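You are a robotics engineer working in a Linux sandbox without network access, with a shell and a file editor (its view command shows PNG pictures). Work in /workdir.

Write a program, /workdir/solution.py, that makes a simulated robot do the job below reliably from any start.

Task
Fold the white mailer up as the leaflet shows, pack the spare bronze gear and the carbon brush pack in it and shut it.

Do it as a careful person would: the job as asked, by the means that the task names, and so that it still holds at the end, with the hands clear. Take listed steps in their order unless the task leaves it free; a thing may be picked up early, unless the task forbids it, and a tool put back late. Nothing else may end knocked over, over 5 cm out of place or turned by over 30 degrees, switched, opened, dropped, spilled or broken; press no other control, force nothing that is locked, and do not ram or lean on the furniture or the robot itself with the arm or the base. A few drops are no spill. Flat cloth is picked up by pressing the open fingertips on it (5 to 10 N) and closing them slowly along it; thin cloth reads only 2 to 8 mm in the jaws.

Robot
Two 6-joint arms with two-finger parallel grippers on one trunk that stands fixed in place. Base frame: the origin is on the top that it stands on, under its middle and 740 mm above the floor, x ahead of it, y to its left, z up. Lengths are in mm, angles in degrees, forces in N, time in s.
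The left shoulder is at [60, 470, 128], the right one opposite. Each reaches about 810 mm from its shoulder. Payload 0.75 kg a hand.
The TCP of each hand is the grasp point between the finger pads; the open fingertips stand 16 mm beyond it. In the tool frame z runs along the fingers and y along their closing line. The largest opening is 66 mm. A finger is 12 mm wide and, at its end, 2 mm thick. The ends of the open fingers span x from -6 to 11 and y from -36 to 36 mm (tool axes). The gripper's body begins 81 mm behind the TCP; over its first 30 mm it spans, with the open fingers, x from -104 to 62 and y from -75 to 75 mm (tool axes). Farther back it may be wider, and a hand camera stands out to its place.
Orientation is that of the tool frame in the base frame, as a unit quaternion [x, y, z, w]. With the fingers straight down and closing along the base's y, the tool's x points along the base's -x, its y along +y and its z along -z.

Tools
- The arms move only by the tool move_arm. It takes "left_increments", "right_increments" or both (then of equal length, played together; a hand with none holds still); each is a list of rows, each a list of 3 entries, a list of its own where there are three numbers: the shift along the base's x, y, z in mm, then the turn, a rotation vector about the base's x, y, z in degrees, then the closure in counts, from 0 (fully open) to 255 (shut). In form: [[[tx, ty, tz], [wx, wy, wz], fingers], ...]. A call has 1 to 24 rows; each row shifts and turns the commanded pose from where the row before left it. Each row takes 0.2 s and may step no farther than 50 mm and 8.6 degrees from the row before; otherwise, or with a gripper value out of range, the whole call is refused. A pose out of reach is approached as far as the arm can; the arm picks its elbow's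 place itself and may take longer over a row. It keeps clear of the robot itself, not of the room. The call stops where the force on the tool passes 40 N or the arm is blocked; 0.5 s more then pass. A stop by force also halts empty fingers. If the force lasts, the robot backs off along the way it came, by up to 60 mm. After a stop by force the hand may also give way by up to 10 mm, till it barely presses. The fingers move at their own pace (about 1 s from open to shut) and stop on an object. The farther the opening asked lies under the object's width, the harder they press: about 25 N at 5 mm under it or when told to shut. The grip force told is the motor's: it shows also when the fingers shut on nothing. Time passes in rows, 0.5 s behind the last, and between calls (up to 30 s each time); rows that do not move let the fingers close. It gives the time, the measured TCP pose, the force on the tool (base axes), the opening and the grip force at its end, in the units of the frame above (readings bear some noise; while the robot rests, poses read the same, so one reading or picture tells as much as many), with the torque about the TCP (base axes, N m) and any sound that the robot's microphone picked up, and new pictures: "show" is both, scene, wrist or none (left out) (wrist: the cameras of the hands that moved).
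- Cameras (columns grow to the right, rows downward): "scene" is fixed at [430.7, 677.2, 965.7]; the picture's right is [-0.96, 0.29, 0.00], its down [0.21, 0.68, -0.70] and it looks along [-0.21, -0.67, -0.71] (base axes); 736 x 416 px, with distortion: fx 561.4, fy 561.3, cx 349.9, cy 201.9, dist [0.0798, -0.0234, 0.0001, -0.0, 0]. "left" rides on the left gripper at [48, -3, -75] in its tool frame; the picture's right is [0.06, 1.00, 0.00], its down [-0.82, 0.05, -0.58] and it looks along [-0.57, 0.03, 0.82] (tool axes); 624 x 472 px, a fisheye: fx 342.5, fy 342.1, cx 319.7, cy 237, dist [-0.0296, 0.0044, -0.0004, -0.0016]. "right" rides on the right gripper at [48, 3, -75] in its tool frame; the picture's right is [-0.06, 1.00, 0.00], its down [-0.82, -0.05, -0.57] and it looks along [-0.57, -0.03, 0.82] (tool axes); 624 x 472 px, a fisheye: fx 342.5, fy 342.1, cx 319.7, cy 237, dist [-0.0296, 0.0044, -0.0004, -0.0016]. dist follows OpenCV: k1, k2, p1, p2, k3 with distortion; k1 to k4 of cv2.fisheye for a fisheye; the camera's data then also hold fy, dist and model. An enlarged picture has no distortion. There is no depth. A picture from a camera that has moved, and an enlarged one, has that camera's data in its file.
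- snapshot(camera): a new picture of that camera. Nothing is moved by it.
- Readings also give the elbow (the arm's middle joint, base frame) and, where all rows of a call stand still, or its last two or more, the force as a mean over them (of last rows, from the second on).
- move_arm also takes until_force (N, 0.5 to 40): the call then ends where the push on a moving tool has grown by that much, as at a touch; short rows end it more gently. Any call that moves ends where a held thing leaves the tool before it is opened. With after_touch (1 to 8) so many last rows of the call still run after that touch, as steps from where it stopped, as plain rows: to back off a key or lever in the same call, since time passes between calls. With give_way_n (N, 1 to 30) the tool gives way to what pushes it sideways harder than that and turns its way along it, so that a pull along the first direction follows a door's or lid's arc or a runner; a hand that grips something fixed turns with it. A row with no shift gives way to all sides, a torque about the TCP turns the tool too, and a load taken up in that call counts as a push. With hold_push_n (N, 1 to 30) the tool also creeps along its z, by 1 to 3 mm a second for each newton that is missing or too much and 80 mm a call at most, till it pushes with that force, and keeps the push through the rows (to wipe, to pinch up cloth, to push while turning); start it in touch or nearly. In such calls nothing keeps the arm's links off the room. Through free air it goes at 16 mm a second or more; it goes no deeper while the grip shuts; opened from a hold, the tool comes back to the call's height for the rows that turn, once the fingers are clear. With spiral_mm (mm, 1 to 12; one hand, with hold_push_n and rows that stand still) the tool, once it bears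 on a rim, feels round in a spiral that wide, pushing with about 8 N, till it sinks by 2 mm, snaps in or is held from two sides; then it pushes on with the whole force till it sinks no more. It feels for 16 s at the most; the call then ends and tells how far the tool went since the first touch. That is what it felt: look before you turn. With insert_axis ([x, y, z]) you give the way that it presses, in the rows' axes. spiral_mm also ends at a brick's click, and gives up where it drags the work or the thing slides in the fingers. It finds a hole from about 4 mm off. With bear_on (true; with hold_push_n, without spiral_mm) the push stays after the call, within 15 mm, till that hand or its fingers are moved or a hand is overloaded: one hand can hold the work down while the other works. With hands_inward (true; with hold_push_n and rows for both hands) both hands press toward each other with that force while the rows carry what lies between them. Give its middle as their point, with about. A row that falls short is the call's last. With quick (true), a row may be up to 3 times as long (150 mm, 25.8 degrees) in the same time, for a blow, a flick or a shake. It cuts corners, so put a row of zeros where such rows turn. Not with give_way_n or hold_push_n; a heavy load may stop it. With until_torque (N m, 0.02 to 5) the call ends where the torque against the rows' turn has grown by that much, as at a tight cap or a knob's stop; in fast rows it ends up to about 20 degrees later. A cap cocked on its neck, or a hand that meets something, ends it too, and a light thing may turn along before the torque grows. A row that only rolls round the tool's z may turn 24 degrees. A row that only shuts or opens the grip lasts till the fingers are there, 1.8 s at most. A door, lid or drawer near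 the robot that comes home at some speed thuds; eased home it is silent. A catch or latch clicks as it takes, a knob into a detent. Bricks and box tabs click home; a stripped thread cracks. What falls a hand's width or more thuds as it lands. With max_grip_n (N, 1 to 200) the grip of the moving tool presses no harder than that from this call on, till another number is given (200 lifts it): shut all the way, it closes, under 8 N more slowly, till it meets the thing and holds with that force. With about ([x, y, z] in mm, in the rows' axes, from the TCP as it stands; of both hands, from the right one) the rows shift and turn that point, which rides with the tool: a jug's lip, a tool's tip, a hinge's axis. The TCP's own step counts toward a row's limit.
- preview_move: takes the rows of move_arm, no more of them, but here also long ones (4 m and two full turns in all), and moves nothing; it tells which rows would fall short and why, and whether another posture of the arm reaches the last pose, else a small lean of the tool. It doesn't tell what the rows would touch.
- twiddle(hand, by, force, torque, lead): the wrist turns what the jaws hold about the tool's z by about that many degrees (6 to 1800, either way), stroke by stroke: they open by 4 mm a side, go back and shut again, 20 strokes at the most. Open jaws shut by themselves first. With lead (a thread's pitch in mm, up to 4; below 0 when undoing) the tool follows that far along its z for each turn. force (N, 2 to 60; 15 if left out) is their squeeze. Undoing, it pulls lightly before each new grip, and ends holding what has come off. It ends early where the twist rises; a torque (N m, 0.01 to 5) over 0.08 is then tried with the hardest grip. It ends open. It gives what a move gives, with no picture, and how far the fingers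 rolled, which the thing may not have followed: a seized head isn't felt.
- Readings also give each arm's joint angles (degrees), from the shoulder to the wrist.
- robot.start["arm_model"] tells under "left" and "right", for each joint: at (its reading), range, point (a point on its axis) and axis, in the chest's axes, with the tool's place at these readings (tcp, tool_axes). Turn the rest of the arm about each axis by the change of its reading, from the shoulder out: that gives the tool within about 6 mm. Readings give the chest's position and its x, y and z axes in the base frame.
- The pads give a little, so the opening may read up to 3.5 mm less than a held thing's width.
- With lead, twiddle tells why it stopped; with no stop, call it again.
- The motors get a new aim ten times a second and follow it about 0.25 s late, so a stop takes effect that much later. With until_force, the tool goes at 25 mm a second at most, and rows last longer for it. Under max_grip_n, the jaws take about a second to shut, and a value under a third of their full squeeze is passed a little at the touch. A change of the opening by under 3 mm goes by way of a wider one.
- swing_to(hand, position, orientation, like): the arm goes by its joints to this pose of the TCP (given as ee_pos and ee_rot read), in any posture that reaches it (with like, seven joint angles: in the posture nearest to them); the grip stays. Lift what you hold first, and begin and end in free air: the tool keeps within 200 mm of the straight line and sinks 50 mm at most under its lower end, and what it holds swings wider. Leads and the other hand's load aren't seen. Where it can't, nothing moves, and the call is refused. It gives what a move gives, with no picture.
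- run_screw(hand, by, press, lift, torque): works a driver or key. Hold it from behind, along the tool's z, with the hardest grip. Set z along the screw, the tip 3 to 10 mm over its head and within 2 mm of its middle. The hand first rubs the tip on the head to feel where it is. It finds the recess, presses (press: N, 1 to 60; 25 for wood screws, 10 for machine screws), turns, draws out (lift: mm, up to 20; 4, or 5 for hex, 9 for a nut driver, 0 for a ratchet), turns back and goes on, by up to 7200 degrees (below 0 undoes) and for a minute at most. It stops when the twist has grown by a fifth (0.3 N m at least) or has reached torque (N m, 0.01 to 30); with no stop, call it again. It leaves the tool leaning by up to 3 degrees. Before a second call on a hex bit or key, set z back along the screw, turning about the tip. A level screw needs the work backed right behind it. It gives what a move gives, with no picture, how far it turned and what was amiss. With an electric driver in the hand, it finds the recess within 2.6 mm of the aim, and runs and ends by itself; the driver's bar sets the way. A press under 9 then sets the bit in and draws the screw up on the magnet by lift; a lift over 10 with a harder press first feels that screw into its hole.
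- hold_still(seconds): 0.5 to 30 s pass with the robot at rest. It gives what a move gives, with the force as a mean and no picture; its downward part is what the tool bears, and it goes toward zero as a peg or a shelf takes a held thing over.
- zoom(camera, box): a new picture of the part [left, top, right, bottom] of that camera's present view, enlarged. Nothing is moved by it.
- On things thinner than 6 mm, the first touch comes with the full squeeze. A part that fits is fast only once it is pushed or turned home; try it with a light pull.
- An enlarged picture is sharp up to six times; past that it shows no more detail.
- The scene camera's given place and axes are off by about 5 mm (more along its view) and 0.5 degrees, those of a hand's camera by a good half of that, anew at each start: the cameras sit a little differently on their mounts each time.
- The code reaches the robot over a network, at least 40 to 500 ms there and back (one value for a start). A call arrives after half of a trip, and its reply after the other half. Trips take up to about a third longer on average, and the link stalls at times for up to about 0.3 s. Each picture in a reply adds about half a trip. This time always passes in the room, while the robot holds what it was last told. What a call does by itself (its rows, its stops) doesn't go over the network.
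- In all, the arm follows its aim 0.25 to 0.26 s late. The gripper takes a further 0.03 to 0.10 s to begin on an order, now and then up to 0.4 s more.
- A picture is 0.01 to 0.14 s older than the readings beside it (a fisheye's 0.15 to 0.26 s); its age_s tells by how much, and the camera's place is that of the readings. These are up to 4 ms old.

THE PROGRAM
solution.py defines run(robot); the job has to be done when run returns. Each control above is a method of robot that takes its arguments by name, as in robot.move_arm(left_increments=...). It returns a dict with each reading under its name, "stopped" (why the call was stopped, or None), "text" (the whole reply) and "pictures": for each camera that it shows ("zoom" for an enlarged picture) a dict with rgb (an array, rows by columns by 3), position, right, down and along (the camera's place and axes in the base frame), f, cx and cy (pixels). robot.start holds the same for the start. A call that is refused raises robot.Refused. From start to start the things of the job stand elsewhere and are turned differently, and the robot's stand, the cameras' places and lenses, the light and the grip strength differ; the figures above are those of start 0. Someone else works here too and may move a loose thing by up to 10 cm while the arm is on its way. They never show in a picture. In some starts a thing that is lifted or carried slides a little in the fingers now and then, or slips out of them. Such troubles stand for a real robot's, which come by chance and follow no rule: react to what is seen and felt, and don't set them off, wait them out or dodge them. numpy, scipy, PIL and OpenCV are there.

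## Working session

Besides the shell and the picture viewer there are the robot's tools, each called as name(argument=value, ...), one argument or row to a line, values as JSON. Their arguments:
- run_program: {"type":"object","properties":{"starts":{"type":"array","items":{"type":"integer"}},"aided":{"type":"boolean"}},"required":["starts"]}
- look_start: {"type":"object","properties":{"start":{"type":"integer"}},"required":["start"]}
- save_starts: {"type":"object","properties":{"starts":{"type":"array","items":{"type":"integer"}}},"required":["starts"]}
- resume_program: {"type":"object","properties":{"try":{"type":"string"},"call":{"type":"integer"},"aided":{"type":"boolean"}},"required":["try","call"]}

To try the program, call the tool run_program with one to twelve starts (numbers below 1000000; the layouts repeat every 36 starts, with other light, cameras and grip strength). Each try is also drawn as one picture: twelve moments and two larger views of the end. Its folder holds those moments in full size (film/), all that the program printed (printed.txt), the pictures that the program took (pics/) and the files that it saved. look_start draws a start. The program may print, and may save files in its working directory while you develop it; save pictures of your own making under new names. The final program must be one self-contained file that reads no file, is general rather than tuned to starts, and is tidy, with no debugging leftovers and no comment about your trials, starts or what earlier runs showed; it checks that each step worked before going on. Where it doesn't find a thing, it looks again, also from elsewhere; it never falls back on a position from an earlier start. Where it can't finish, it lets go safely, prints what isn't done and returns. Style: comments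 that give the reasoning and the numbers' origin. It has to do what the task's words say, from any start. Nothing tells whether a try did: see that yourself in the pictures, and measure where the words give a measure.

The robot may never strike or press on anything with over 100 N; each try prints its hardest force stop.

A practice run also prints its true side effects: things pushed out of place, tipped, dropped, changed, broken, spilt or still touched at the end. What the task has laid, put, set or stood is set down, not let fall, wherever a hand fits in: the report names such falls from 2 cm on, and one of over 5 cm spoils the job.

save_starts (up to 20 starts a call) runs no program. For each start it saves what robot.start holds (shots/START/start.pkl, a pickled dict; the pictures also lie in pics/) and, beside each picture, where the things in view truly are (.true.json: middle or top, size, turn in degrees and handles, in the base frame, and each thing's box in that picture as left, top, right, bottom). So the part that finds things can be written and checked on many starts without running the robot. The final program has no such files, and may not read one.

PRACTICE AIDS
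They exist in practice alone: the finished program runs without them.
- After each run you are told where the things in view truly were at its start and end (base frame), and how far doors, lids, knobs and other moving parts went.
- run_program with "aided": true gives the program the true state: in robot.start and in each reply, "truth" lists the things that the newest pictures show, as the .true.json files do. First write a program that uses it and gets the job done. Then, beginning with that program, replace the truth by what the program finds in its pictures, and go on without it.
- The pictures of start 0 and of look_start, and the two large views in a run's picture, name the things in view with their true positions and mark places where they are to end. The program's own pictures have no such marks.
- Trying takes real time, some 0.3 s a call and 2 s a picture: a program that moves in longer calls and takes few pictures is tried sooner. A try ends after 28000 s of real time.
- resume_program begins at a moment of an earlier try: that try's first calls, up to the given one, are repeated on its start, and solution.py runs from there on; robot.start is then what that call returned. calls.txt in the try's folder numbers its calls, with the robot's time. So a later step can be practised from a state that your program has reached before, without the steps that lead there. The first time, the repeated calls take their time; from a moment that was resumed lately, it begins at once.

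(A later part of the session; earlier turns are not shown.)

```bash
cd /workdir; cat src/75_hems.py src/80_lid.py src/90_job.py
```

```text
# ---------------------------------------------------------------- side walls
class Hem:
    """One side wall (outer wall, narrow top, inner wall with its tab) and the hand that rolls it over."""
    V = -22
    LATCHED = 89.5, 86, 93

    def __init__(self, rig, hand):
        self.rig, self.hand, self.s = rig, hand, SIDE[hand]
        self.names = [part + SIGN[hand] for part in ('outer', 'top', 'inner')]
        self.broken = False                 # whether the top's crease has been bent yet

    def axes(self, lean, tilt=10):
        """Tilted toward the front, the hand's small camera stays clear of the standing lid and its wing."""
        return leaning(self.hand, lean, 0, 90) @ spin(EY, tilt)

    def point(self, angles, along, z=CARD / 2):
        """The point of the inner wall that lies this far from its crease."""
        return on_panel(self.names[2], (self.s * (148.1 + along), self.V, z), **dict(zip(self.names, angles)))

    def move(self, step, *aims, **more):
        return self.rig.move(step=step, touch=HANDS, **{self.hand: list(aims)}, **more)

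    def held(self, *angles, strut=0.0):
        """The inner wall between the jaws, pushed along the outer wall toward the floor's crease."""
        push = strut * np.array([-self.s * cosd(angles[0]), 0, -sind(angles[0])])
        return Aim(self.point(angles, 13), self.axes(90 - sum(angles)), SHUT, push)

    def grasp(self):
        flap = Flap(self.names[2], (202.7 * self.s, self.V - 3), (-self.s, 0), 57, 1.0, behind=self.names[:2])
        get_under(self.rig, self.hand, flap, self.axes(15, 0), self.axes(33, 0))
        R = self.axes(35)
        self.move(10, *[by_finger(self.point((o, 3, i), along, 0), R, opening, self.s * EX)
                        for o, i, along, opening in ((6, 38, 44, 66), (9, 42, 35, 52), (10, 42, 24, 38), (10, 42, 14, 24))])
        self.move(4, Aim(self.point((12, 3, 40), 13), R, closure(14)))
        if self.rig.grip(self.hand, SHUT) < 0.9:
            raise Trouble('the inner wall is not between the fingers')

    def reach(self):
        """How far the fingertips are from the floor's crease."""
        return np.linalg.norm((self.rig.local(self.hand)[0] - (83.3 * self.s, 0, CARD / 2))[::2])

    def break_top(self):
        """Left to itself, the inner crease takes all the bend. Pushed end-on, the narrow top buckles instead."""
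        self.move(12, self.held(35, 5, 40), self.held(65, 3, 25), self.held(96, 0, 10))
        checkpoint(self.rig, 'g' + self.hand[0])  # DEV
        self.move(12, self.held(70, 8, 35), self.held(54, 12, 56, strut=3))
        self.move(6, self.held(54, 14, 58, strut=7))
        start = self.reach()
        for newton in (11, 14, 16, 18, 20):
            self.move(3, self.held(54, 20, 54, strut=newton))
            log('   r', round(self.reach() - start, 1))  # DEV
            if self.reach() < start - 8:
                break
        checkpoint(self.rig, 'h' + self.hand[0])  # DEV
        self.broken = True
        self.rig.tracker.expect(8, **dict(zip(self.names, (48, 65, -10))))
        self.move(12, self.held(50, 85, -5), self.held(45, 65, 0))
        R, point = self.axes(-18), self.point((45, 65, 0), 13)
        self.rig.move(step=20, **{self.hand: [Aim(point - back * R[:, 2], R, closure(opening))
                                              for back, opening in ((0, 25), (20, 50), (55, 62))]})

    def outer(self, u, z, opening, lean):
        return by_finger(np.array([self.s * u, self.V, z]), self.axes(lean), opening, self.s * EX)

    def astride(self, height, top, inner, along):
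        """One fingertip on the upright outer wall, the other on the back of the inner wall."""
        a, b = np.array([85.3 * self.s, self.V, height]), self.point((90, top, inner), along, -.5)
        lean = np.degrees(np.arctan2(b[2] - a[2], abs(b[0] - a[0])))
        return Aim((a + b) / 2, self.axes(lean), closure(np.linalg.norm(b - a)))

    def roll(self):
        """The outer finger stands the wall up while the inner one rolls the inner wall over the ears and down."""
        self.rig.tracker.expect(8, **dict(zip(self.names, (50, 28, 72))))      # unless it latches, it springs back to this
        self.rig.move(step=25, **{self.hand: [self.outer(175, 125, 62, 5), self.outer(205, 100, 62, 20), self.outer(200, 45, 62, 33)]})
        self.move(10, self.outer(160, 45, 62, 33), self.outer(118, 44, 49, 33))
        self.move(10, self.outer(100, 44, 47, 33), self.outer(85.3, 44, 47, 31))
        self.move(7, self.astride(40, 70, 45, 36))
        self.move(7, self.astride(30, 78, 58, 40))
        checkpoint(self.rig, 'o' + self.hand[0])  # DEV
        self.move(7, self.astride(17, 86, 72, 47))
        checkpoint(self.rig, 'p' + self.hand[0])  # DEV
        self.move(4, Aim((77.5 * self.s, self.V, 13), self.axes(0), closure(17)))

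    def latch(self):
        """Pinched against the ears, the tab stands over its slot, and a drag downward sends it home with a click.

        The fingers only begin to slide when they are sent some 10 mm below where they are.
        """
        for i, (opening, drag) in enumerate(((7, 15), (7, 17), (6.3, 19))):
            if self.rig.clicks:
                break
            if i:
                self.move(5, *[Aim((78 * self.s, self.V, z), self.axes(0), closure(14)) for z in (15, 19)])
            self.rig.grip(self.hand, closure(opening))
            height = self.rig.local(self.hand)[0][2]
            if not self.rig.clicks:
                self.move(3, Aim((78 * self.s, self.V, max(2, height - drag)), self.axes(0)))
        self.move(10, *[Aim((80 * self.s, self.V, z), self.axes(0), closure(w)) for w, z in ((14, 14), (30, 18), (45, 80))])

    def doubts(self):
        """What the pictures have to tell. After a click nothing: white on white, they might only mislead."""
        tracker = self.rig.tracker
        tracker.may_have_slid(3, 1.5)
        if self.rig.clicks:
            tracker.expect(.5, **dict(zip(self.names, self.LATCHED)), **{wall + ' ear' + SIGN[self.hand]: 89.5 for wall in ('front', 'back')})
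            tracker.expect(2.5, front=86, back=88)
            return ears('left') if self.hand == 'right' else []     # the bracing fingers may have bent these
        shapes = ((48, 65, -10), (55, 55, 55), (50, 28, 72), self.LATCHED) if self.broken else ((0, 0, 0), (8, 3, 25), (30, 5, 30), (50, 5, 30))
        return [[dict(zip(self.names, angles)) for angles in shapes], *STANDING, *ears('left')]

    def hold(self):
        """Hold the box down by this finished wall."""
        top = np.array([80 * self.s, -5, 61.5])
        over = lying(self.hand, top + 15 * EZ, 45, lean=66)
        self.rig.move(**{self.hand: [Aim(over.tip - 20 * over.R[:, 2] + 10 * EZ, over.R, over.grip), over]})
        self.move(5, lying(self.hand, top + 2 * EZ, 45, lean=66), lying(self.hand, top, 45, 15, 66))


# ---------------------------------------------------------------- the lid
def at_lid(hand, angles, opening=0.0, out=0.0, push=0.0):
    """A hand astride the standing lid, from the side; it can hold the box down through it."""
    R = leaning(hand, 62, 0, 180)
    return Aim(on_panel('lid', (SIDE[hand] * 46, 160, CARD / 2), **angles) - out * R[:, 2], R, closure(opening), -push * EZ)


def fold_wing(rig, hand, angles):
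    """Sweep a wing round with the front finger until it lies against the lid, with the other finger behind that.

    Pinched flat like this, it springs back to about square, and then finds its way into the box by itself.
    """
    s, wing, R = SIDE[hand], 'wing' + SIGN[hand], leaning(hand, 62, 0, 180)
    behind = on_panel('lid', (60 * s, 160, -1), **angles)[1]

    def at(angle, off=1.0, out=40.0, slack=13.0):           # slack: the two arms may disagree by some 8 mm
        point = on_panel(wing, (s * (71.6 + out), 160, -off), **{**angles, wing: angle})
        return by_finger(point, R, np.clip(behind + slack - point[1], 25 if angle < 90 else 0, 66), -EY)

    start = at(min(angles[wing], 0), 16)
    rig.move(**{hand: [Aim(start.tip + (45 * s, -25, 10), R, start.grip), Aim(start.tip + 30 * s * EX, R), start]})
    rig.move(step=10, touch=HANDS, **{hand: [at(a, out=44) for a in range(15, 91, 15)] + [at(a) for a in (105, 120)]
                                      + [at(135, 1, 36, 9), at(150, 1, 33, 4), at(165, 1, 30, 0)]})
    if rig.grip(hand, SHUT) < 4.3:          # two layers of card read about 6 mm, one about 2
        raise Trouble('a wing is not between the fingers')
    rig.bent.add(wing)
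    rig.tracker.expect(5, **{wing: 98})


def at_flap(angles, flap, opening=0.0, out=0.0):
    """The right hand, level, at the side edge of the tuck flap."""
    R, t = panel_poses({**angles, 'flap': flap})['flap']
    return Aim(R @ (-56 - out, 226, CARD / 2) + t, np.column_stack([R[:, 1], np.cross(EX, R[:, 1]), EX]), closure(opening))


def fold_flap(rig, angles):
    """Turn the tuck flap well past square. It keeps about half of that, and its spring later holds the lid shut."""
    now = angles['flap'] if angles['flap'] > 15 else 0
    first = at_flap(angles, now, 40, 40)
    rig.move(right=[Aim(first.tip + (-40, -20, 10), leaning('right', 55, -15, 130), first.grip), first])
    rig.move(step=15, right=at_flap(angles, now, 40))
    if rig.grip('right', SHUT) < 0.9:
        raise Trouble('the tuck flap is not between the fingers')
    rig.move(step=12, touch=HANDS, right=[at_flap(angles, a) for a in range(20, 141, 20) if a > now])
    rig.bent.add('flap')
    rig.tracker.expect(4, flap=65)
    rig.move(step=20, touch=HANDS, right=[at_flap(angles, a) for a in (110, 85, 68)] + [at_flap(angles, 68, 25), at_flap(angles, 68, 30, 45)])
    rig.move(right=Aim((-165, 15, 150), leaning('right', 70, 0, 180)))


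def fold_wings(rig):
    """One hand backs the lid while the other folds its wing; the lid would tilt before a wing bends."""
    fetch_box(rig)
    angles = rig.tracker.angles()
    rig.move(left=[Aim((150, 10, 140), leaning('left', 55, -15, 130), closure(40)), at_lid('left', angles, 40, 95), at_lid('left', angles, 40, 70)])
    rig.move(step=15, left=at_lid('left', angles, 40))
    rig.grip('left', SHUT)
    rig.move(step=5, left=at_lid('left', angles, push=9))
    if 'flap' not in rig.bent:
        fold_flap(rig, angles)
    else:
        rig.move(right=Aim((-165, 15, 150), leaning('right', 70, 0, 180)))
    checkpoint(rig, 'f')  # DEV
    fold_wing(rig, 'right', angles)
    rig.move(step=15, touch=HANDS, left=[at_lid('left', angles), at_lid('left', angles, 25), at_lid('left', angles, 30, 95)],
             right=Aim(rig.local('right')[0], leaning('right', 62, 0, 180), SHUT, -9 * EZ))
    checkpoint(rig, 'v')  # DEV
    fold_wing(rig, 'left', angles)
    rig.ease('right')
    paths = {}
    for hand in HANDS:
        rear = at_lid(hand, angles).tip + 5 * EY
        paths[hand] = [by_finger(rear + SIDE[hand] * out * EX, leaning(hand, 62, 0, 180), opening, EY)
                       for out, opening in ((0, 12), (5, 32), (20, 50), (45, 60), (90, 60))]
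    rig.move(step=15, touch=HANDS, **paths)
    rig.move(**{hand: [Aim((145 * s, 0, 115), leaning(hand, 50, -15, 120)), Aim((150 * s, -20, 115), leaning(hand, 25, 0, 60), OPEN)]
                for hand, s in SIDE.items()})
    rig.tracker.expect(4, lid=angles['lid'])
    rig.tracker.may_have_slid(3, 2)


def over_lid(lean):
    """The right hand leaning toward the front, and a little outward, or the two hands' rear cameras would meet."""
    return leaning('right', lean, -90, 0) @ spin(EY, -25)


def astride_lid(angles, rise, flap, above=0.0, off=0.0, push=0.0):
    """The right hand's fingertips on the lid, which rises by this angle, and on its flap."""
    angles = {**angles, 'lid': 180 - angles['back'] - rise, 'flap': flap}
    a, b = on_panel('lid', (10, 172, -above), **angles), on_panel('flap', (10, 230, -off), **angles)
    R = over_lid(np.degrees(np.arctan2(a[2] - b[2], a[1] - b[1])))
    return Aim((a + b) / 2, R, closure(min(66, np.linalg.norm(a - b))), -push * EZ)


def on_lid(angles, rise, opening, lean, above=0.0, push=0.0):
    """The right hand's rear fingertip on the lid's back; the hand leans toward the front."""
    point = on_panel('lid', (10, 172, -above), **{**angles, 'lid': 180 - angles['back'] - rise})
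    aim = by_finger(point, over_lid(lean), opening, EY)
    aim.force = -push * EZ
    return aim


def tuck_flap_in(rig, angles, rise):
    """Push the lid half down, bend the flap under between the fingers, and lower it behind the front wall.

    The creases would tip the light box over, so two left fingertips hold it down by its side wall. They leave
    before the wing's root comes by, which has only 2 mm to spare there.
    """
    R, top = leaning('left', 70, 0, 0), np.array([78, 12, 66.5])
    rig.move(left=[Aim((150, -20, 115), leaning('left', 25, 0, 60)), Aim(top + (10, 0, 14), R, closure(55))])
    rig.move(step=5, left=[Aim(top + 2 * EZ, R), Aim(top, R, force=-15 * EZ)])
    checkpoint(rig, 'p')  # DEV
    rig.move(step=10, touch=HANDS, right=[on_lid(angles, r, 0, lean, above) for r, lean, above in
                                          ((rise, -5, 8), (75, -15, 3), (60, -25, 1), (44, -33, 0)) if 44 <= r <= max(rise, 44)]
             + [on_lid(angles, 43, 50, -33), astride_lid(angles, 45, angles['flap'], 0, 5)])
    rig.move(step=5, touch=HANDS, right=[astride_lid(angles, 45, flap) for flap in (80, 96, 114)])
    checkpoint(rig, 'q')  # DEV
    if DBG.pop('spoil', 0): raise Trouble('spoilt on purpose')  # DEV
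    rig.move(step=4, touch=HANDS, right=[astride_lid(angles, r, 114, push=2) for r in (38, 32, 27, 23, 20)])
    rig.move(step=8, left=[Aim(top + offset, R) for offset in ((1, 0, 1), (5, 0, 5), (35, 0, 22))])
    rig.move(left=Aim((170, -20, 105), leaning('left', 25, 0, 45), OPEN))
    see(rig, 'zoom', w=110)  # DEV
    rig.move(step=6, touch=HANDS, right=[on_lid(angles, *place, push=2) for place in ((19, 38, 30), (17, 48, 12), (13, 60, 0))])


def shut_lid(rig):
    rig.lid_felt_shut = False
    fetch_box(rig)
    angles = rig.tracker.angles()
    rise = 180 - angles['back'] - angles['lid']
    over = on_lid(angles, rise, 0, -3, 20)
    rig.move(right=[Aim((-130, 50, 190), leaning('right', 10, 0, 0), SHUT), Aim(over.tip + 55 * EZ, over.R), over])
    if rise > 20:
        tuck_flap_in(rig, angles, rise)
    for rise in (8, 4, 0, -3):
        rig.move(step=6, touch=HANDS, right=on_lid(angles, rise, 66, -3, push=3))
        if rig.lag('right')[2] < -4:        # it is down, or something is in its way
            break
    rig.lid_felt_shut = rig.local('right')[0][2] < 67       # the shut lid's top is 61 mm high
    checkpoint(rig, 's')  # DEV
    goal = rig.goal['right']
    rig.move(step=8, frame=BASE, right=[Aim(goal.tip + up * EZ, goal.R) for up in (6, 25, 70)])
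    rig.move(right=Aim((-150, -20, 130), leaning('right', 25, 0, 45)))
    rig.tracker.expect(2, back=91, **({'lid': 91, 'flap': 88} if rig.lid_felt_shut else {}))
    rig.tracker.may_have_slid(5, 3)


def look_down(rig, doubts=()):
    """Both hands look at the box from high up, and from so far ahead that no finger hides the lid."""
    x, y = squared_up(rig)[1][:2]
    rig.move(frame=BASE, **{hand: overlooking(hand, x + 70, 210 + s * y) for hand, s in SIDE.items()})
    locate(rig, *HANDS, doubts=doubts)


# ---------------------------------------------------------------- the job
# Places (x, y, yaw) for the blank, midway between the arms: where the lid can rise past the mast's foot
# (50 mm round the origin), and where both arms reach all of the box.
BACK_PLACE, BOX_PLACE = (303, 5, np.pi / 2), (215, 5, np.pi / 2)
WALLS = [any_angle(wall, 0, 100) for wall in ('front', 'back')]
STANDING = [any_angle(wall, 50, 90, 10) for wall in ('front', 'back')]


def front_place(rig):
    """Where 22 mm of the front wall jut out; at a far edge, nearer to the right arm, or that couldn't reach."""
    return rig.edge - 84, -0.6 * max(0, rig.edge - 325), np.pi / 2


def ears(hand):
    return [any_angle(wall + ' ear' + SIGN[hand], -40, 140) for wall in ('back', 'front')]


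def within(rig, low, high, *names):
    return all(low <= rig.tracker.angles()[name] <= high for name in names)


def let_go(rig):
    """After a mishap: take the load off, set a carried part down, open a little, draw back and go out to the sides."""
    def tolerate(action, *arguments, **more):
        try:
            action(*arguments, **more)
        except Trouble:
            pass

    for hand in HANDS:
        rig.ease(hand)
    if rig.carrying and holds(rig):
        goal = rig.goal['right']
        tolerate(rig.move, frame=BASE, step=6, options={'until_force': 12}, right=Aim(flat(goal.tip, GRIP_HEIGHT), goal.R))
    rig.carrying = False
    for hand in sorted(HANDS, key=lambda hand: -rig.goal[hand].tip[2]):         # the lower hand holds the box
        goal, grip = rig.goal[hand], closure(min(66, rig.arms[hand].width + 14))
        tolerate(rig.move, frame=BASE, step=15, **{hand: [Aim(goal.tip + 2 * EZ, goal.R, grip),
                                                          Aim(goal.tip + 6 * EZ - 75 * goal.R[:, 2], goal.R)]})
        tip, R = rig.local(hand)
        out = np.array([SIDE[hand] * max(190, SIDE[hand] * tip[0]), tip[1], max(tip[2], 90)])
        upright = leaning(hand, 20, 0, 60)
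        tolerate(rig.move, **{hand: [Aim(out, R), Aim(out, upright)]})
        tolerate(rig.move, **{hand: Aim((out[0], -20, out[2]), upright)})            # from behind the lid, any way in would hit it
    rig.tracker.may_have_slid(8, 3)


def see_to(rig, what, action, look, doubts, done, tries=3):
    """Do a step, look at the creases that it may have changed, and do it again as long as it hasn't worked."""
    for _ in range(tries):
        try:
            action()
        except Trouble as trouble:
            print(f'{what}: {trouble}')
            log('NOTE', what, trouble)  # DEV
            let_go(rig)
        look(rig, doubts() if callable(doubts) else doubts)
        checkpoint(rig, what.replace('the ', '').replace(' ', '_'))  # DEV
        if done():
            return
    raise Trouble(f'{what} has not worked')


def get_ready(rig):
    find_blank(rig)
    if abs(rig.tracker.x[2] - np.pi / 2) > 1.2:
        raise Trouble('the blank lies the wrong way round')
    calibrate(rig)
    find_table_edge(rig)
    see_to(rig, 'making room', lambda: clear_away(rig, [front_place(rig), BACK_PLACE, BOX_PLACE]), look_over, [], lambda: len(rig.places) == 2)


def raise_walls(rig):
    def front():
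        drag(rig, front_place(rig))
        checkpoint(rig, 'F')  # DEV
        raise_front_wall(rig)

    def back():
        drag(rig, BACK_PLACE)
        checkpoint(rig, 'B')  # DEV
        raise_back_wall(rig)

    see_to(rig, 'the front wall', front, look_over, WALLS[:1], lambda: within(rig, 64, 100, 'front'))
    see_to(rig, 'the back wall', back, look_over, [WALLS[1], any_angle('lid', -20, 100), any_angle('wing-', -30, 90)], lambda: within(rig, 64, 100, 'back'))
    if within(rig, -30, 30, 'lid'):         # an unbent crease stays straight; the pictures easily mistake a small bend
        rig.tracker.expect(1, lid=0)
        rig.tracker.expect(3, **{'wing+': 0, 'wing-': -2})


def open_ears(rig, hand):
    """The walls whose ear at this end stands out so far that it would jam the side wall."""
    return [wall for wall in ('back', 'front') if not within(rig, 72, 180, wall + ' ear' + SIGN[hand])]


def fold_ears(rig, hand):
    def fold():
        drag(rig, BOX_PLACE, 3)
        hold_far_end(rig, OTHER[hand])
        for wall in open_ears(rig, hand):
            fold_ear(rig, hand, wall)
        if hand == 'left':
            right_front_wall(rig)
        lift(rig, 40, OTHER[hand])

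    see_to(rig, f'the {hand} ears', fold, look_in, STANDING + ears(hand) + [any_angle('wing' + SIGN[hand], -30, 90)], lambda: not open_ears(rig, hand))


def roll_side_wall(rig, hand):
    other, hem, rig.clicks = OTHER[hand], Hem(rig, hand), 0

    def roll():
        fetch_box(rig)
        if hand == 'right' and not hem.broken and open_ears(rig, other):
            fold_ears(rig, other)
        waiting = {hand: lower_finger((207 * SIDE[hand], -20, 60), hem.axes(15, 0))}
        rig.move(**waiting)
        if hand == 'right':
            brace_walls(rig, other)
        else:
            Hem(rig, other).hold()
        if not hem.broken:
            for wall in open_ears(rig, hand):
                log('NOTE ear again', wall)  # DEV
                fold_ear(rig, hand, wall)
                rig.move(**waiting)
            hem.grasp()
            hem.break_top()
        hem.roll()
        hem.latch()
        withdraw(rig, other)
        if hand == 'left' and rig.clicks:       # the other wall has been pressed fully home by holding it
            hem.hold()
            withdraw(rig, hand)

    see_to(rig, f'the {hand} side wall', roll, look_in, hem.doubts, lambda: rig.clicks, tries=5)


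def pack_parts(rig):
    for part in PARTS:
        see_to(rig, f'the {part.name}', lambda: pack(rig, part), look_for_parts, [], lambda: in_box(rig, part))


def shut_box(rig):
    def unbent():           # a crease counts as bent once its card has been felt between the fingers and taken round
        return [name for name in ('flap', 'wing+', 'wing-') if name not in rig.bent]

    see_to(rig, 'the wings', lambda: fold_wings(rig), look_in,
           lambda: [any_angle(name, -20, 100) for name in unbent()], lambda: not unbent())
    DBG['spoil'] = int(rig.robot.start['left_ee_pos'][0] * 10) % 3 == 0  # DEV
    sprung = [{'lid': lid, 'flap': 65} for lid in range(0, 73, 12)]
    see_to(rig, 'the lid', lambda: shut_lid(rig), look_down, [sprung + [{'lid': 91, 'flap': 88}]],
           lambda: rig.lid_felt_shut and within(rig, 85, 100, 'lid'))


STEPS = (('find the things', get_ready),
         ('raise the front and back wall', raise_walls),
         ('fold the ears in', lambda rig: [fold_ears(rig, hand) for hand in ('right', 'left')]),
         ('roll the side walls over', lambda rig: [roll_side_wall(rig, hand) for hand in ('right', 'left')]),
         ('pack the gear and the brush pack', pack_parts),
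         ('shut the lid', shut_box))


def run(robot):
    rig = Rig(robot)
    for i, (_, step) in enumerate(STEPS):
        try:
            step(rig)
        except (Trouble, robot.Refused) as trouble:
            print(f'Stopped: {trouble}. Not done:', '; '.join(name for name, _ in STEPS[i:]))
            log('Trouble', trouble)  # DEV
            let_go(rig)
            return
    print('The mailer is folded, packed and shut.')
    log('NOTE done')  # DEV
```

```bash
cd /workdir; sed -n 186,272p runs/091_start356/log.txt | cut -c1-220; cat dev/bracestat.py; python3 dev/bracestat.py 087 091 2>&1 | head -60
```

```text
   doubt wing+ [-2, -30, -10, 10, 30, 50, 70, 90] [  0 -42 -15  -4 -38 -50 -48 -52]
#183 match left 186/205 ok (225.6,6.2) y90.1 sd[1.2 1.1] front=77~0 back=71~1 fe+=94~1 be+=86~1 fe-=93~1 be-=93~1 | 
#183 match right 182/196 ok (225.9,5.7) y90.2 sd[0.9 1. ] front=77~0 back=70~0 fe+=94~1 be+=86~1 fe-=94~1 be-=93~1 w-=-3~1 | 
#184 see zoom | 
== checkpoint left_ears call 184 364s M(224,5) y90 back=69 front=76 be-=88 fe-=89 be+=82 fe+=89
#185 377s/776 R[-174.7  -20.4   68.4] e[ 0.4 -0.4 -0.1] F[-7  6 -1] | 
#186 380s/778 L[92.6 -3.5 87.1] e[0.2 0.3 0.1] F[6 8 2] w42.8 | 
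#187 382s/780 L[57.1 12.1 67.4] e[-0.1  0.4 -1.3] F[7 4 3] w42.8 | 
#188 385s/784 L[59.   8.8 44.5] e[ 1.9 -0.5 -0.9] F[-3 -1 27] w12.4 | front=85 back=89 fe+=82 be+=91
#190 match right 120/132 ok (225.9,5.9) y90.3 sd[1.1 1.1] front=86~0 back=91~1 fe+=94~1 be+=86~1 fe-=94~1 be-=93~1 w-=-3~1 | 
NOTE brace 86 91 true 85.4 89.3 shift 0.0
#191 390s/795 L[57.6  9.1 68.3] e[ 0.4 -0.3  0.5] F[ 0  0 -8] w38.8 | front=74 back=74 fe+=86 be+=80
#193 match right 129/137 ok (226.0,5.8) y90.2 sd[1.1 1.1] front=74~1 back=76~1 fe+=94~1 be+=86~1 fe-=93~0 be-=93~1 w-=-3~1 | 
#194 394s/801 L[57.   8.6 67.8] e[-0.1  1.4 -0.4] F[6 7 2] w40.8 | 
#195 397s/805 L[57.8 10.7 44.3] e[ 0.7  2.  -1.1] F[ 1  2 28] w13.0 | M(224,5,3) y90 t1 front=91 back=77 fe+=85 o+=2
#197 match right 83/132 ok (224.8,5.6) y91.1 sd[1.2 1.1] front=90~1 back=82~1 fe+=94~1 be+=85~1 fe-=93~0 be-=93~1 w-=-3~1 | M(225,5,3) y90 t1
NOTE brace 90 82 true 91.2 77.3 shift -0.7
#198 401s/813 R[-178.7  -24.1   21.1] e[ 0.1  0.9 -1.4] F[2 0 5] | 
#200 match right 47/67 ok (222.7,5.2) y92.0 sd[1.2 1.2] front=90~0 back=82~1 fe+=94~1 be+=86~1 fe-=93~0 be-=93~1 w-=-3~1 | 
#201 404s/820 R[-173.9  -24.5   16.9] e[-0.1  0.5  0.3] F[-6  5  2] | 
#202 405s/822 R[-174.   -24.4    8.4] e[-0.2  0.6  1.3] F[-2  0 12] | fe+=84
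#203 407s/825 R[-170.7  -25.7    8.3] e[-3.9 -0.7  0.9] F[-12   8   5] | 
#204 409s/829 R[-170.4  -25.9   14.8] e[-4.  -0.9 -0.6] F[-3  0 -9] | o-=3 t-=1 be+=79
#205 412s/836 R[-121.7  -24.3   60.3] e[-2.9  0.7 -4.9] F[-11   5  -1] | M(225,5,2) y90 t0 o-=18 fe+=82 t-=39 i-=11 be+=78
#206 414s/840 R[-179.5  -25.    22.2] e[-0.7 -0.  -0.3] F[ 1 -1  5] | M(225,5,2) y90 t1 o-=4 t-=16 i-=1
   doubt outer- top- inner- [0, 0, 2, 3, 3, 8] [  0  -4  -4  -6 -10 -10]
#208 match right 50/65 ok (222.6,5.3) y91.8 sd[1.1 1.1] front=90~0 back=82~1 fe+=94~1 be+=86~1 fe-=93~0 be-=93~0 o-=5~1 t-=8~5 i-=6~4 w-=-3~1 | 
#209 419s/849 R[-184.1  -26.4   24.7] e[-0.3 -1.4  1.1] F[ 7 -8 -4] | 
#210 421s/853 R[-159.4  -24.5   43.7] e[ 0.2  0.5 -0.1] F[ 0  0 -8] | o-=8 t-=18
#211 424s/857 R[-147.   -22.1   29.7] e[-0.5 -0.1 -0.9] F[-1 -2  4] w24.4 | o-=13 t-=26 i-=5 be+=77
#212 425s/860 R[-154.5  -21.7   24.5] e[-0.5  0.3 -1.5] F[ 1 -2  2] w14.4 | M(225,5,3) y90 t1 t-=24
#213 426s/862 R[-153.5  -21.    24.6] e[ 0.6  1.  -1.4] F[2 1 1] w1.8 | o-=7 t-=32 i-=14
#214 429s/868 R[-75.7 -24.5  77.7] e[-2.7 -2.5 -0.8] F[-15   7  -1] w1.8 | M(226,5,2) y91 t0 o-=90 back=78 fe+=80 t-=17 be-=90 i-=-1 be+=75
== checkpoint gr call 214 429s M(226,5) y91 back=78 front=92 be-=90 fe-=90 o-=90 t-=17 be+=75 fe+=80
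#215 431s/873 R[-111.1  -23.6   63.5] e[ 2.2 -1.6 -2.2] F[-13   4   0] w1.8 | M(226,5,2) y90 t0 o-=50 t-=53 be-=88 i-=17
#216 432s/875 R[-108.8  -23.6   61.5] e[ 3.5 -1.6 -3.7] F[-16   4   5] w1.8 | o-=51 fe+=79 t-=62 o+=1 i-=11 be+=73
#217 433s/877 R[-108.1  -23.6   59. ] e[ 3.1 -1.6 -6.2] F[-21   3   9] w1.8 | o-=50 t-=77 i-=2
   r -2.6
#218 434s/878 R[-104.8  -23.4   59. ] e[ 6.4 -1.4 -6.2] F[-24   4  14] w2.2 | o-=52 t-=88 i-=-10
   r -3.8
#219 435s/880 R[-103.8  -23.7   58.1] e[ 7.4 -1.7 -7.1] F[-16  -1  19] w2.6 | M(226,5,1) y90 t0 t-=95 i-=-14
   r -5.0
#220 436s/882 R[-102.   -23.6   56.9] e[ 9.3 -1.6 -8.3] F[-5 -7 22] w2.8 | t-=111 i-=-32
   r -6.8
#221 437s/884 R[-100.9  -23.9   55.9] e[10.4 -1.9 -9.4] F[-6 -7 22] w2.8 | o-=54 t-=126 i-=-49
   r -8.1
== checkpoint hr call 221 437s M(226,5) y90 back=78 front=92 be-=88 fe-=89 i-=-49 o-=54 t-=126 be+=73 fe+=79
#222 439s/888 R[-116.8  -22.8   59.9] e[ 0.8 -0.8 -1.2] F[16 -8 -4] w1.8 | M(226,5,2) y90 t1 front=93 o-=43 t-=74 i-=-8
#223 442s/892 R[-102.3  -31.2  112.6] e[-1.5  0.3 -0. ] F[-13   7  -3] w62.4 | M(226,5,3) y90 t1 t-=64 i-=-16
#224 445s/897 R[-173.4  -22.5   62.2] e[ 0.6 -0.5  0.3] F[1 0 5] w62.4 | M(226,4,3) y90 t1 be+=72
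#225 447s/901 R[-96.  -23.3  57.7] e[ 1.4 -1.3  0.3] F[-7  5  2] w49.4 | M(226,4,2) y90 t1 o-=76 t-=90 i-=-12
#226 449s/904 R[-68.4 -24.2  55.8] e[-3.2 -2.2 -0.3] F[-13   6   2] w47.6 | M(226,4,2) y90 t0 o-=85 t-=85 i-=2 be+=71
#227 451s/908 R[-66.  -26.   57.4] e[-1.7 -4.  13.2] F[-20   8  18] w42.0 | M(227,4,2) y91 t0 o-=88 fe+=78 t-=79 be-=91 i-=14 be+=70
   ! stopped in row 2 (right hand): the force on the tool passed its limit at 40 N (the readings are from after the stop); the commanded pose is now the measured one
#228 452s/910 R[-62.1 -26.8  58.6] e[0. 0. 0.] F[10 -6  4] w46.8 | o-=89 fe+=79 t-=74 o+=0 i-=19 be+=68
NOTE the right side wall stopped in row 2 (right hand): the force on the tool passed its limit at 40 N (the readings are from after the stop); the commanded pose is now the measured one
#229 453s/913 L[59.9  6.6 43.5] e[-0.6 -0.1  0.5] F[-2 -3 -7] w15.2 | M(227,5,2) y91 t0 fe+=80
#230 454s/915 R[-64.1 -27.3  59.6] e[-0.3 -0.6  0.8] F[ 5 -4 -5] w38.4 | M(227,7,2) y91 t0 fe+=82 i-=18
#231 456s/918 R[-75.1 -40.1 146.1] e[ 0.3 -1.5  8.2] F[ 2 -1 -6] w52.4 | M(227,11,2) y92 t0 front=77 t-=65 i-=3
#232 459s/920 R[-189.1  -41.2  148.7] e[ 0.9 -1.1  2.6] F[ 7 -7  0] w52.4 | be-=88
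#233 460s/921 R[-190.2  -20.6  147.5] e[-0.2 -0.6  1.4] F[ 8 -8  1] w52.4 | 
#234 462s/924 L[114.4 -21.7  94.7] e[-2.6 -0.5  5.1] F[-6 -6 -6] w29.2 | front=74 fe+=85
#235 467s/928 L[189.2 -23.9  96.8] e[-0.8 -2.3  2. ] F[ 7  4 -2] w29.2 | o-=49
#236 468s/929 L[188.  -20.6  96.1] e[-2.  -0.6  1.3] F[-8 -7  1] w29.2 | 
#237 470s/930 L[160.4 -20.9  94.5] e[ 0.4 -0.9 -0.5] F[6 4 0] R[-159.7  -18.4   95. ] e[0.3 1.6 0. ] F[0 0 4] | 
   doubt outer- top- inner- [50, 48, 55, 50, 89] [-14   0 -44 -18 -44]
   doubt front [89, 50, 60, 70, 80, 90] [ -4 -51  -4   0  -2 -26]
   doubt back [81, 50, 60, 70, 80, 90] [-18 -84 -52   0  -4 -22]
   doubt back ear+ [85, -40, -20, 0, 20, 40, 60, 80, 100, 120, 140] [  0 -64 -56 -25 -30 -24 -26 -15 -13 -24 -42]
   doubt front ear+ [94, -40, -20, 0, 20, 40, 60, 80, 100, 120, 140] [  0 -81 -20 -30 -29 -50 -26 -10  -4 -12 -19]
#240 match left 161/192 ok (228.7,12.4) y91.6 sd[1.3 1.1] front=75~1 back=79~0 fe+=89~1 be+=72~1 fe-=93~0 be-=93~0 o-=48~7 t-=65~7 i-=-10~7 w-=-3~1 | 
#240 match right 107/117 ok (229.3,11.9) y91.7 sd[0.9 1. ] front=75~0 back=79~0 fe+=89~1 be+=72~1 fe-=93~0 be-=93~0 o-=50~0 t-=68~4 i-=-4~5 w-=-4~1 | 
#241 see zoom | 
== checkpoint right_side_wall call 241 471s M(227,11) y92 back=78 front=74 be-=88 fe-=89 i-=3 o-=49 t-=65 be+=68 fe+=85
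#242 488s/966 R[-176.3  -19.9   68.6] e[-1.2  0.1  0. ] F[-7  5 -1] | 
#243 491s/970 L[93.1 -8.4 86.2] e[0.7 0.6 0.5] F[6 7 2] w37.0 | 
#244 492s/971 L[58.   5.8 66.9] e[ 0.9 -0.8 -0.6] F[6 5 2] w37.0 | 
#245 496s/976 L[57.4 15.4 42.2] e[ 0.3  6.1 -3.2] F[-4  0 25] w14.4 | front=93 fe+=86 o+=1
#247 match right 39/39 ok (228.6,11.3) y92.2 sd[1.1 1.2] front=90~1 back=88~3 fe+=89~1 be+=72~1 fe-=93~0 be-=93~0 o-=50~0 t-=68~4 i-=-3~5 w-=-4~1 | 
NOTE brace 90 88 true 93.0 78.2 shift 0.0
#248 500s/985 R[-173.   -22.9   61.4] e[ 1.  -0.9 -0.5] F[ 0 -1  4] w62.0 | 
#249 503s/989 R[-98.  -21.7  56.8] e[-0.5  0.3 -0.5] F[-7  5  2] w49.0 | M(227,11,2) y92 t1 o-=70 t-=82 i-=5
#250 504s/992 R[-66.6 -21.8  56. ] e[-1.4  0.2 -0.1] F[-9  7  0] w47.2 | o-=86 t-=80 i-=6
#251 506s/995 R[-64.5 -23.9  57. ] e[-0.1 -1.9 12.8] F[-18   8  16] w42.6 | M(228,11,1) y92 t0 o-=88 t-=79 be-=91 i-=14 be+=66
   ! stopped in row 2 (right hand): the force on the tool passed its limit at 40 N (the readings are from after the stop); the commanded pose is now the measured one
#252 508s/998 R[-63.3 -24.6  58.9] e[0. 0. 0.] F[0 0 3] w48.6 | t-=77 i-=16
NOTE the right side wall stopped in row 2 (right hand): the force on the tool passed its limit at 40 N (the readings are from after the stop); the commanded pose is now the measured one
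import sys,glob,re
for run in sys.argv[1:]:
  for f in sorted(glob.glob(f'/workdir/runs/{run}_start*/log.txt')):
    L=open(f).read().split('\n')
    a=[i for i,l in enumerate(L) if l.startswith('== checkpoint left_ears')]
    g=[i for i,l in enumerate(L) if l.startswith('== checkpoint gr')]
    if not a or not g: continue
    g=g[0]; a=max(i for i in a if i<g)
    st=lambda l: dict(re.findall(r'(\w+[+-]?)=(-?\d+)',l))
    t0=st(L[a]); est0=[st(l.split('|')[0]) for l in L[:a] if ' match ' in l and ' ok ' in l][-1]
    es=[(l.split()[3],st(l.split('|')[0])) for l in L[a:g] if ' match ' in l and ' ok ' in l]
    br=[re.search(r'L\[.*?\] e(\[.*?\]) F(\[.*?\]) w(\S+)',l) for l in L[a:g] if re.search(r'L\[.*?\] e(\[.*?\]) F(\[.*?\]) w(\S+)',l)]
    t1=st(L[g])
    print(f[-20:-8].replace('_start',':'),'before true',t0['front'],t0['back'],'est',est0['front'],est0['back'],'| braced true',t1['front'],t1['back'],'est',' '.join(f"{e['front']}/{e['back']}" for n,e in es), br[1].groups() if len(br)>1 else '')
087:306 before true 76 70 est 77 70 | braced true 84 90 est 85/89 85/89 85/89 ('[-0.2  0.2 -1.2]', '[7 4 3]', '42.9')
087:307 before true 75 68 est 75 69 | braced true 89 80 est 82/91 71/77 88/83 88/83 89/83 ('[-0.3  0.3  1.4]', '[7 4 2]', '46.0')
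087:309 before true 77 70 est 77 71 | braced true 90 83 est 89/84 90/84 90/84 ('[ 0.2  0.1 -1.1]', '[7 5 3]', '42.0')
087:310 before true 75 68 est 75 70 | braced true 89 81 est 84/91 73/75 89/83 89/83 89/83 ('[ 0.1  0.3 -2. ]', '[7 5 3]', '44.8')
087:311 before true 74 69 est 75 70 | braced true 88 89 est 88/90 88/90 88/90 ('[-0.1  1.4  0. ]', '[6 4 2]', '46.1')
087:312 before true 76 71 est 77 73 | braced true 88 89 est 88/89 89/89 89/89 ('[-0.6  1.1 -0.8]', '[7 4 5]', '40.9')
087:315 before true 76 70 est 76 71 | braced true 91 80 est 90/83 90/82 90/82 ('[-1.3  0.5 -1.4]', '[7 4 3]', '42.0')
087:317 before true 76 68 est 76 70 | braced true 86 85 est 86/86 86/86 86/86 ('[ 0.4  0.5 -0.9]', '[8 4 2]', '43.7')
087:319 before true 77 69 est 77 70 | braced true 85 88 est 86/92 75/77 90/81 77/73 85/88 85/88 85/88 ('[ 0.5  0.8 -0.9]', '[8 4 3]', '43.0')
087:321 before true 74 68 est 74 70 | braced true 86 90 est 87/90 87/90 87/90 ('[-0.4  1.6 -1.2]', '[8 6 3]', '46.1')
087:323 before true 77 68 est 77 69 | braced true 88 84 est 84/91 74/74 88/86 89/86 89/86 ('[ 0.4  0.2 -0.4]', '[7 4 2]', '44.0')
087:332 before true 76 69 est 76 70 | braced true 86 89 est 86/90 86/91 86/91 ('[ 1.1  0.6 -0.7]', '[7 5 3]', '44.1')
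091:338 before true 76 69 est 76 70 | braced true 89 81 est 84/91 73/75 86/91 74/77 88/83 88/82 88/82 ('[ 0.2  0.6 -1.2]', '[8 6 3]', '43.8')
091:343 before true 76 68 est 76 69 | braced true 87 89 est 86/91 75/76 86/91 75/77 87/89 88/89 88/89 ('[-0.2  1.9 -0.1]', '[8 4 3]', '45.0')
091:349 before true 75 68 est 76 69 | braced true 87 89 est 87/89 87/89 87/89 ('[ 0.3  0.8 -0.3]', '[7 5 3]', '44.6')
091:355 before true 76 66 est 76 67 | braced true 87 83 est 83/91 73/77 87/84 87/84 87/84 ('[-0.1  0.7 -1. ]', '[7 5 4]', '45.6')
091:356 before true 76 69 est 77 70 | braced true 92 78 est 86/91 74/76 90/82 90/82 90/82 ('[-0.1  0.4 -1.3]', '[7 4 3]', '42.8')
091:358 before true 75 69 est 75 70 | braced true 87 88 est 87/89 87/89 87/89 ('[ 0.1 -0.  -1.9]', '[7 5 2]', '45.1')
091:359 before true 77 70 est 77 71 | braced true 87 89 est 88/90 88/90 88/90 ('[-0.6  0.7 -0.3]', '[7 5 4]', '42.0')
091:360 before true 78 72 est 78 73 | braced true 89 83 est 86/92 76/79 89/84 89/84 89/84 ('[ 0.1 -1.  -0.2]', '[7 5 3]', '39.6')
091:361 before true 76 65 est 76 66 | braced true 85 88 est 85/89 86/89 86/89 ('[ 0.5  1.  -0.2]', '[7 6 3]', '47.0')
091:363 before true 76 71 est 76 73 | braced true 88 82 est 88/84 88/84 88/83 ('[0.3 1.3 1.2]', '[7 6 2]', '41.0')
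091:366 before true 76 72 est 77 72 | braced true 89 85 est 90/86 90/86 90/86 ('[ 0.6 -0.  -1.1]', '[8 6 3]', '42.0')
091:367 before true 76 69 est 77 70 | braced true 90 84 est 86/91 75/75 89/85 90/85 90/85 ('[-0.7 -0.9 -0.9]', '[7 4 3]', '43.0')
```

```bash
cd /workdir; cat src/62_looking.py; sed -n 1,150p src/60_moves.py
```

```text
# ---------------------------------------------------------------- looking about
def search(rig, cam, source, yaws):
    """Look for the mailer all over a picture; what was known stays if it isn't found there."""
    tracker = rig.tracker
    known = tracker.state()
    tracker.put(*search_mailer(tracker, cam, source, yaws)[1], 14, 2.5)
    if tracker.update(cam, source):
        return True
    tracker.accept(*known)
    return False


def any_angle(name, low, high, step=20):
    return [{name: angle} for angle in range(low, high + 1, step)]


def read_creases(tracker, cams, doubts, share):
    """Take pictures in, after trying which of each doubt's guesses they bear out best. Returns the cameras that agree."""
    for guesses in doubts:
        known, merits = tracker.state(), []
        guesses = [{name: tracker.angles()[name] for name in guesses[0]}] + guesses
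        for guess in guesses:
            tracker.expect(7, **guess)
            fits = [tracker.match(cam, source) for source, cam in cams.items()]
            merits.append(sum(1.5 * agree - 0.5 * in_view for agree, in_view, _, _ in fits))
            tracker.accept(*known)
        merits[0] += 4                      # a crease that is out of sight stays as expected
        tracker.expect(7, **guesses[np.argmax(merits)])
        log('   doubt', *guesses[0], [int(g[k]) for g in guesses for k in list(g)[:1]], np.round(np.array(merits) - max(merits)).astype(int))  # DEV
    return [source for source, cam in cams.items() if tracker.update(cam, source, share)]


def locate(rig, *sources, doubts=(), share=.6):
    """Bring the mailer's place and creases up to date. It may have slid far, or someone may have moved it."""
    tracker, cams = rig.tracker, {source: rig.picture(source) for source in sources}
    known = tracker.state()
    debug_state(rig)  # DEV
    witnesses = read_creases(tracker, cams, doubts, share)
    for source in ('scene', *sources):
        if witnesses:
            return
        cam, finds = cams.get(source) or rig.picture(source), []
        for guess in [{}] + (doubts[0] if doubts else []):
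            tracker.accept(*known)
            tracker.expect(7, **guess)
            finds.append((*search_mailer(tracker, cam, source, tracker.x[2] + np.radians(np.arange(-45, 46, 3)), 130), guess))
        _, place, guess = max(finds, key=lambda find: find[0])
        tracker.accept(*known)
        tracker.expect(7, **guess)
        tracker.put(*place, 8, 2.5)
        tracker.update(cam, source, 0.4)
        witnesses = read_creases(tracker, cams, doubts, share - .1)
    if not witnesses:
        tracker.accept(*known)
        raise Trouble('the mailer is not to be seen')


def overlooking(hand, x=220, y=265):
    """High over the hand's own side of the table, with its camera looking straight down (base frame)."""
    return Aim((x, SIDE[hand] * y, 235), pointing(spin(EY, 25) @ EZ, -EX), OPEN)


def note_parts(rig, cam, source):
    """Remember the parts that a picture shows well. The scene camera is far off, so its word only fills gaps."""
    for name, (place, score) in spot_parts(rig.tracker, cam, source).items():
        if name not in rig.places if source == 'scene' else score > .7:
            rig.places[name] = place


def find_blank(rig):
    """Find the flat blank with the arms drawn aside; where that fails, look from other places."""
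    yaws = np.radians(np.arange(0, 360, 3.0))
    for x, y in ((220, 265), (300, 400), (200, 150)):
        rig.move(frame=BASE, **{hand: overlooking(hand, x, y) for hand in HANDS})
        if any(search(rig, rig.picture(source), source, yaws) for source in ('scene', *HANDS)):
            return
    raise Trouble('the mailer is not to be seen')


def find_table_edge(rig):
    for x, y in ((250, 265), (320, 400)):
        rig.move(frame=BASE, **{hand: overlooking(hand, x, y) for hand in HANDS})
        cams = {hand: rig.picture(hand) for hand in HANDS}
        note_parts(rig, cams['right'], 'right')
        rig.edge = table_edge(rig.tracker, cams)
        if rig.edge:
            return
    raise Trouble("the table's edge is not to be seen")


def squared_up(rig):
    """The mailer's frame, turned square to the robot and kept off the mast: for poses that only look."""
    x, y = rig.tracker.x[:2]
    return turn(EZ, np.pi / 2), np.array([max(x, 185), min(y, 100), 0])


def calibrate(rig):
    """The readings are off by degrees. Views of the blank from postures like those of the work show by how much."""
    frame = squared_up(rig)
    for i, (u, v, z, lean, toward, camera) in enumerate(((135, 10, 150, 0, 0, 0), (120, -20, 110, 25, 0, 70), (130, 20, 100, 30, 0, -70),
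                                                         (125, -60, 90, 25, -45, 0), (160, 0, 70, 25, 0, 0))):
        rig.move(frame=frame, **{hand: Aim((u * s, v, z), leaning(hand, lean, toward, camera), OPEN) for hand, s in SIDE.items()})
        for hand in HANDS:
            cam = rig.picture(hand)
            if i in (0, 4):
                rig.tracker.see_fingers(cam, hand)
            rig.tracker.update(cam, hand)
    for h in HANDS:  # DEV
        c = rig.arms[h].calibration; log(h, np.degrees(c[:10]), c[10:13], np.degrees(c[13:]))  # DEV


# ---------------------------------------------------------------- ways to handle card
def flat(point, z=0.0):
    return np.array([point[0], point[1], z], float)


SIDE = {'left': 1, 'right': -1}             # the end of the mailer (sign of u) that each hand works at
SIGN = {'left': '+', 'right': '-'}
OTHER = {'left': 'right', 'right': 'left'}
BASE = np.eye(3), np.zeros(3)


def compass(degrees):
    return np.array([cosd(degrees), sind(degrees), 0.0])


def pointing(back, camera):
    """Tool axes with the wrist in the direction back from the fingertips, and the hand's camera on that side."""
    return tool_axes(-unit(back), np.cross(-unit(back), camera))


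def leaning(hand, lean, toward, camera):
    """Tool axes by compass directions: 0 is outward at the hand's own end of the mailer, 90 is toward the lid."""
    mirror = np.array([SIDE[hand], 1, 1])
    return pointing(mirror * (sind(lean) * compass(toward) + cosd(lean) * EZ), mirror * compass(camera))


def closure(opening):
    return 255 * (1 - opening / 66)


def on_panel(name, point, **angles):
    """Where a point of the flat blank lies at these crease angles."""
    R, t = panel_poses(angles)[name]
    return R @ np.asarray(point, float) + t


def finger_offset(R, opening=66.0):
    """From the fingertips' middle to the lowest point of the lower fingertip's pad."""
    return -opening / 2 * np.sign(R[2, 1]) * R[:, 1] - 5.5 * np.clip(R[2, 0] / .15, -1, 1) * R[:, 0]


def lower_finger(point, R, force=(0, 0, 0)):
    """The aim that puts the lower of the open fingertips at a point."""
    return Aim(np.asarray(point, float) - finger_offset(R), R, OPEN, force)


def pressing(point, R, newton, grip=SHUT, height=CARD):
    """The aims that bring the fingertips down on level card: over it, near it, pressing."""
    low = height + 5 * abs(R[2, 0])           # a tilted fingertip meets the card with its corner
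    return [Aim(flat(point, low + up), R, grip, -force * EZ) for up, force in ((15, 0), (2, 0), (0, newton))]


def hold_down(rig, hand, point, R, newton=10.0, grip=SHUT):
    over, *down = pressing(point, R, newton, grip)
    rig.move(**{hand: over})
    rig.move(step=5, **{hand: down})


def lift(rig, height, *hands):
    """Take the load off these hands, then raise their fingertips straight up to this height."""
    goals = {hand: rig.goal[hand] for hand in hands}
    rig.move(frame=BASE, **{hand: [Aim(g.tip + EZ, g.R), Aim(flat(g.tip, max(height, g.tip[2] + 2)), g.R)]
                            for hand, g in goals.items()})


def bending(angle):
    """The springy part of a first bend (degrees); the rest of it stays in the crease."""
    return min(angle, 6.3 + 0.45 * angle)


class Flap:
    """A flap that lies on the table, and the fingertip's places about its crease."""

    def __init__(self, name, edge, inward, radius, stiffness, behind=()):
        self.name, self.edge, self.inward, self.behind = name, flat(edge), flat(inward), behind
        self.radius, self.stiffness = radius, stiffness         # mm from the crease; N mm per degree
        self.crease = self.edge + radius * self.inward

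    def gap(self, rig):
        """How high the edge stands, as far as is known."""
        return on_panel(self.name, self.edge, **rig.tracker.angles())[2]

    def look(self, rig, hand):
        """See what bend the flap has kept. The creases behind its own may have taken some of it."""
        guesses = ((0, 0, 0), (2, 15, 0), (3, 13, 10), (3, 3, 22), (8, 10, 30)) if self.behind else ((0,), (15,), (30,))
        rig.tracker.may_have_slid(1, .3)
        read_creases(rig.tracker, {hand: rig.picture(hand)}, [[dict(zip((*self.behind, self.name), g)) for g in guesses]], .4)

    def point(self, angle, past):
        """A point at this angle about the crease, so many mm past the flap's edge."""
        return self.crease + (self.radius - past) * (sind(angle) * EZ - cosd(angle) * self.inward)

    def path(self, R, *places):
        return [lower_finger(self.point(angle, past), R) for angle, past in places]

    def sweep(self, R, *places, strut=0.0):
        """The same with the push that the crease asks for, and one of strut newtons toward the crease."""
        return [lower_finger(self.point(a, past), R, self.stiffness * bending(a) / (self.radius - past)
                             * (cosd(a) * EZ + sind(a) * self.inward)
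                             + strut * (cosd(a) * self.inward - sind(a) * EZ)) for a, past in places]


def catch_edge(rig, hand, flap, R, out):
    """Bring the outer of the open fingers to bear on a flat flap's cut edge, and lift that edge a little.

    The fingertip is set on the table and strained toward the edge. As the load comes off, it slides up to the edge.
    """
    rig.move(**{hand: lower_finger(flap.point(0, -out) + 8 * EZ, R)})
    flap.crease[2] = 0
    rig.move(step=4, touch=[hand], **{hand: [lower_finger(flap.point(0, -out) + z * EZ, R) for z in (3, 1, -1.5)]})
    flap.crease[2] = np.clip((rig.local(hand)[0] + finger_offset(R))[2], -1, 2.5)
    rig.move(step=8, touch=[hand], **{hand: [lower_finger(flap.point(0, past) - EZ, R) for past in (-out, 0, 4)]})
    rig.move(step=8, touch=[hand], **{hand: [lower_finger(flap.point(0, 4.5) + z * EZ, R) for z in (-.6, -.3, 0, .5, 1.5, 4, 7)]})


def get_under(rig, hand, flap, steep, shallow):
    """Get the outer of the open fingers under a flat flap; it ends there, with the flap at about 30 degrees.

    The fingertip, set on the table, bears on the cut edge, and friction takes the edge up with it. The crease
    keeps some of that bend, so the next pass finds a gap, and the edge lies on the finger's pad.
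    """
    beside = lower_finger(flap.point(0, -8) + 14 * EZ, steep)
    rig.move(**{hand: beside})
    rig.tracker.may_have_slid(2, 1)
    locate(rig, hand, share=.5)
    for out in (3, 4, 2, 5, 3):
        if flap.gap(rig) < 8:
            catch_edge(rig, hand, flap, steep, out)
            arc = flap.sweep(steep, (7, 0), strut=4) + flap.sweep(steep, *[(a, 0) for a in range(12, 62, 7)], strut=7)
            end = 85 if flap.behind else 61         # shared among three creases, a small bend springs back entirely
            arc += flap.sweep(steep, *[(a, 0) for a in range(69, end + 1, 8)], strut=4)
            rig.move(step=8, touch=[hand], **{hand: arc})
            rig.move(step=16, **{hand: flap.path(steep, *[(a, -14) for a in range(end - 15, 15, -25)]) + [beside]})
            flap.look(rig, hand)
        if flap.gap(rig) < 8:
            continue
        rig.move(step=14, **{hand: flap.path(shallow, (5, -9))})
        rig.move(step=7, touch=[hand], **{hand: flap.path(shallow, (4, 0), (5, 7)) + flap.sweep(shallow, (14, 8), (24, 8), (32, 8))})
        if rig.lag(hand) @ flap.inward < 5:         # a fingertip that has met the cut edge stays some 9 mm behind
            return
        rig.move(step=16, **{hand: flap.path(shallow, (25, -14)) + [beside]})
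        flap.look(rig, hand)
    raise Trouble('a flap could not be lifted off the table')


def by_finger(point, R, opening, toward):
    """The aim that puts one fingertip at a point: the one that lies toward that direction."""
    return Aim(point - opening / 2 * R[:, 1] * np.sign(R[:, 1] @ toward), R, closure(opening))
```

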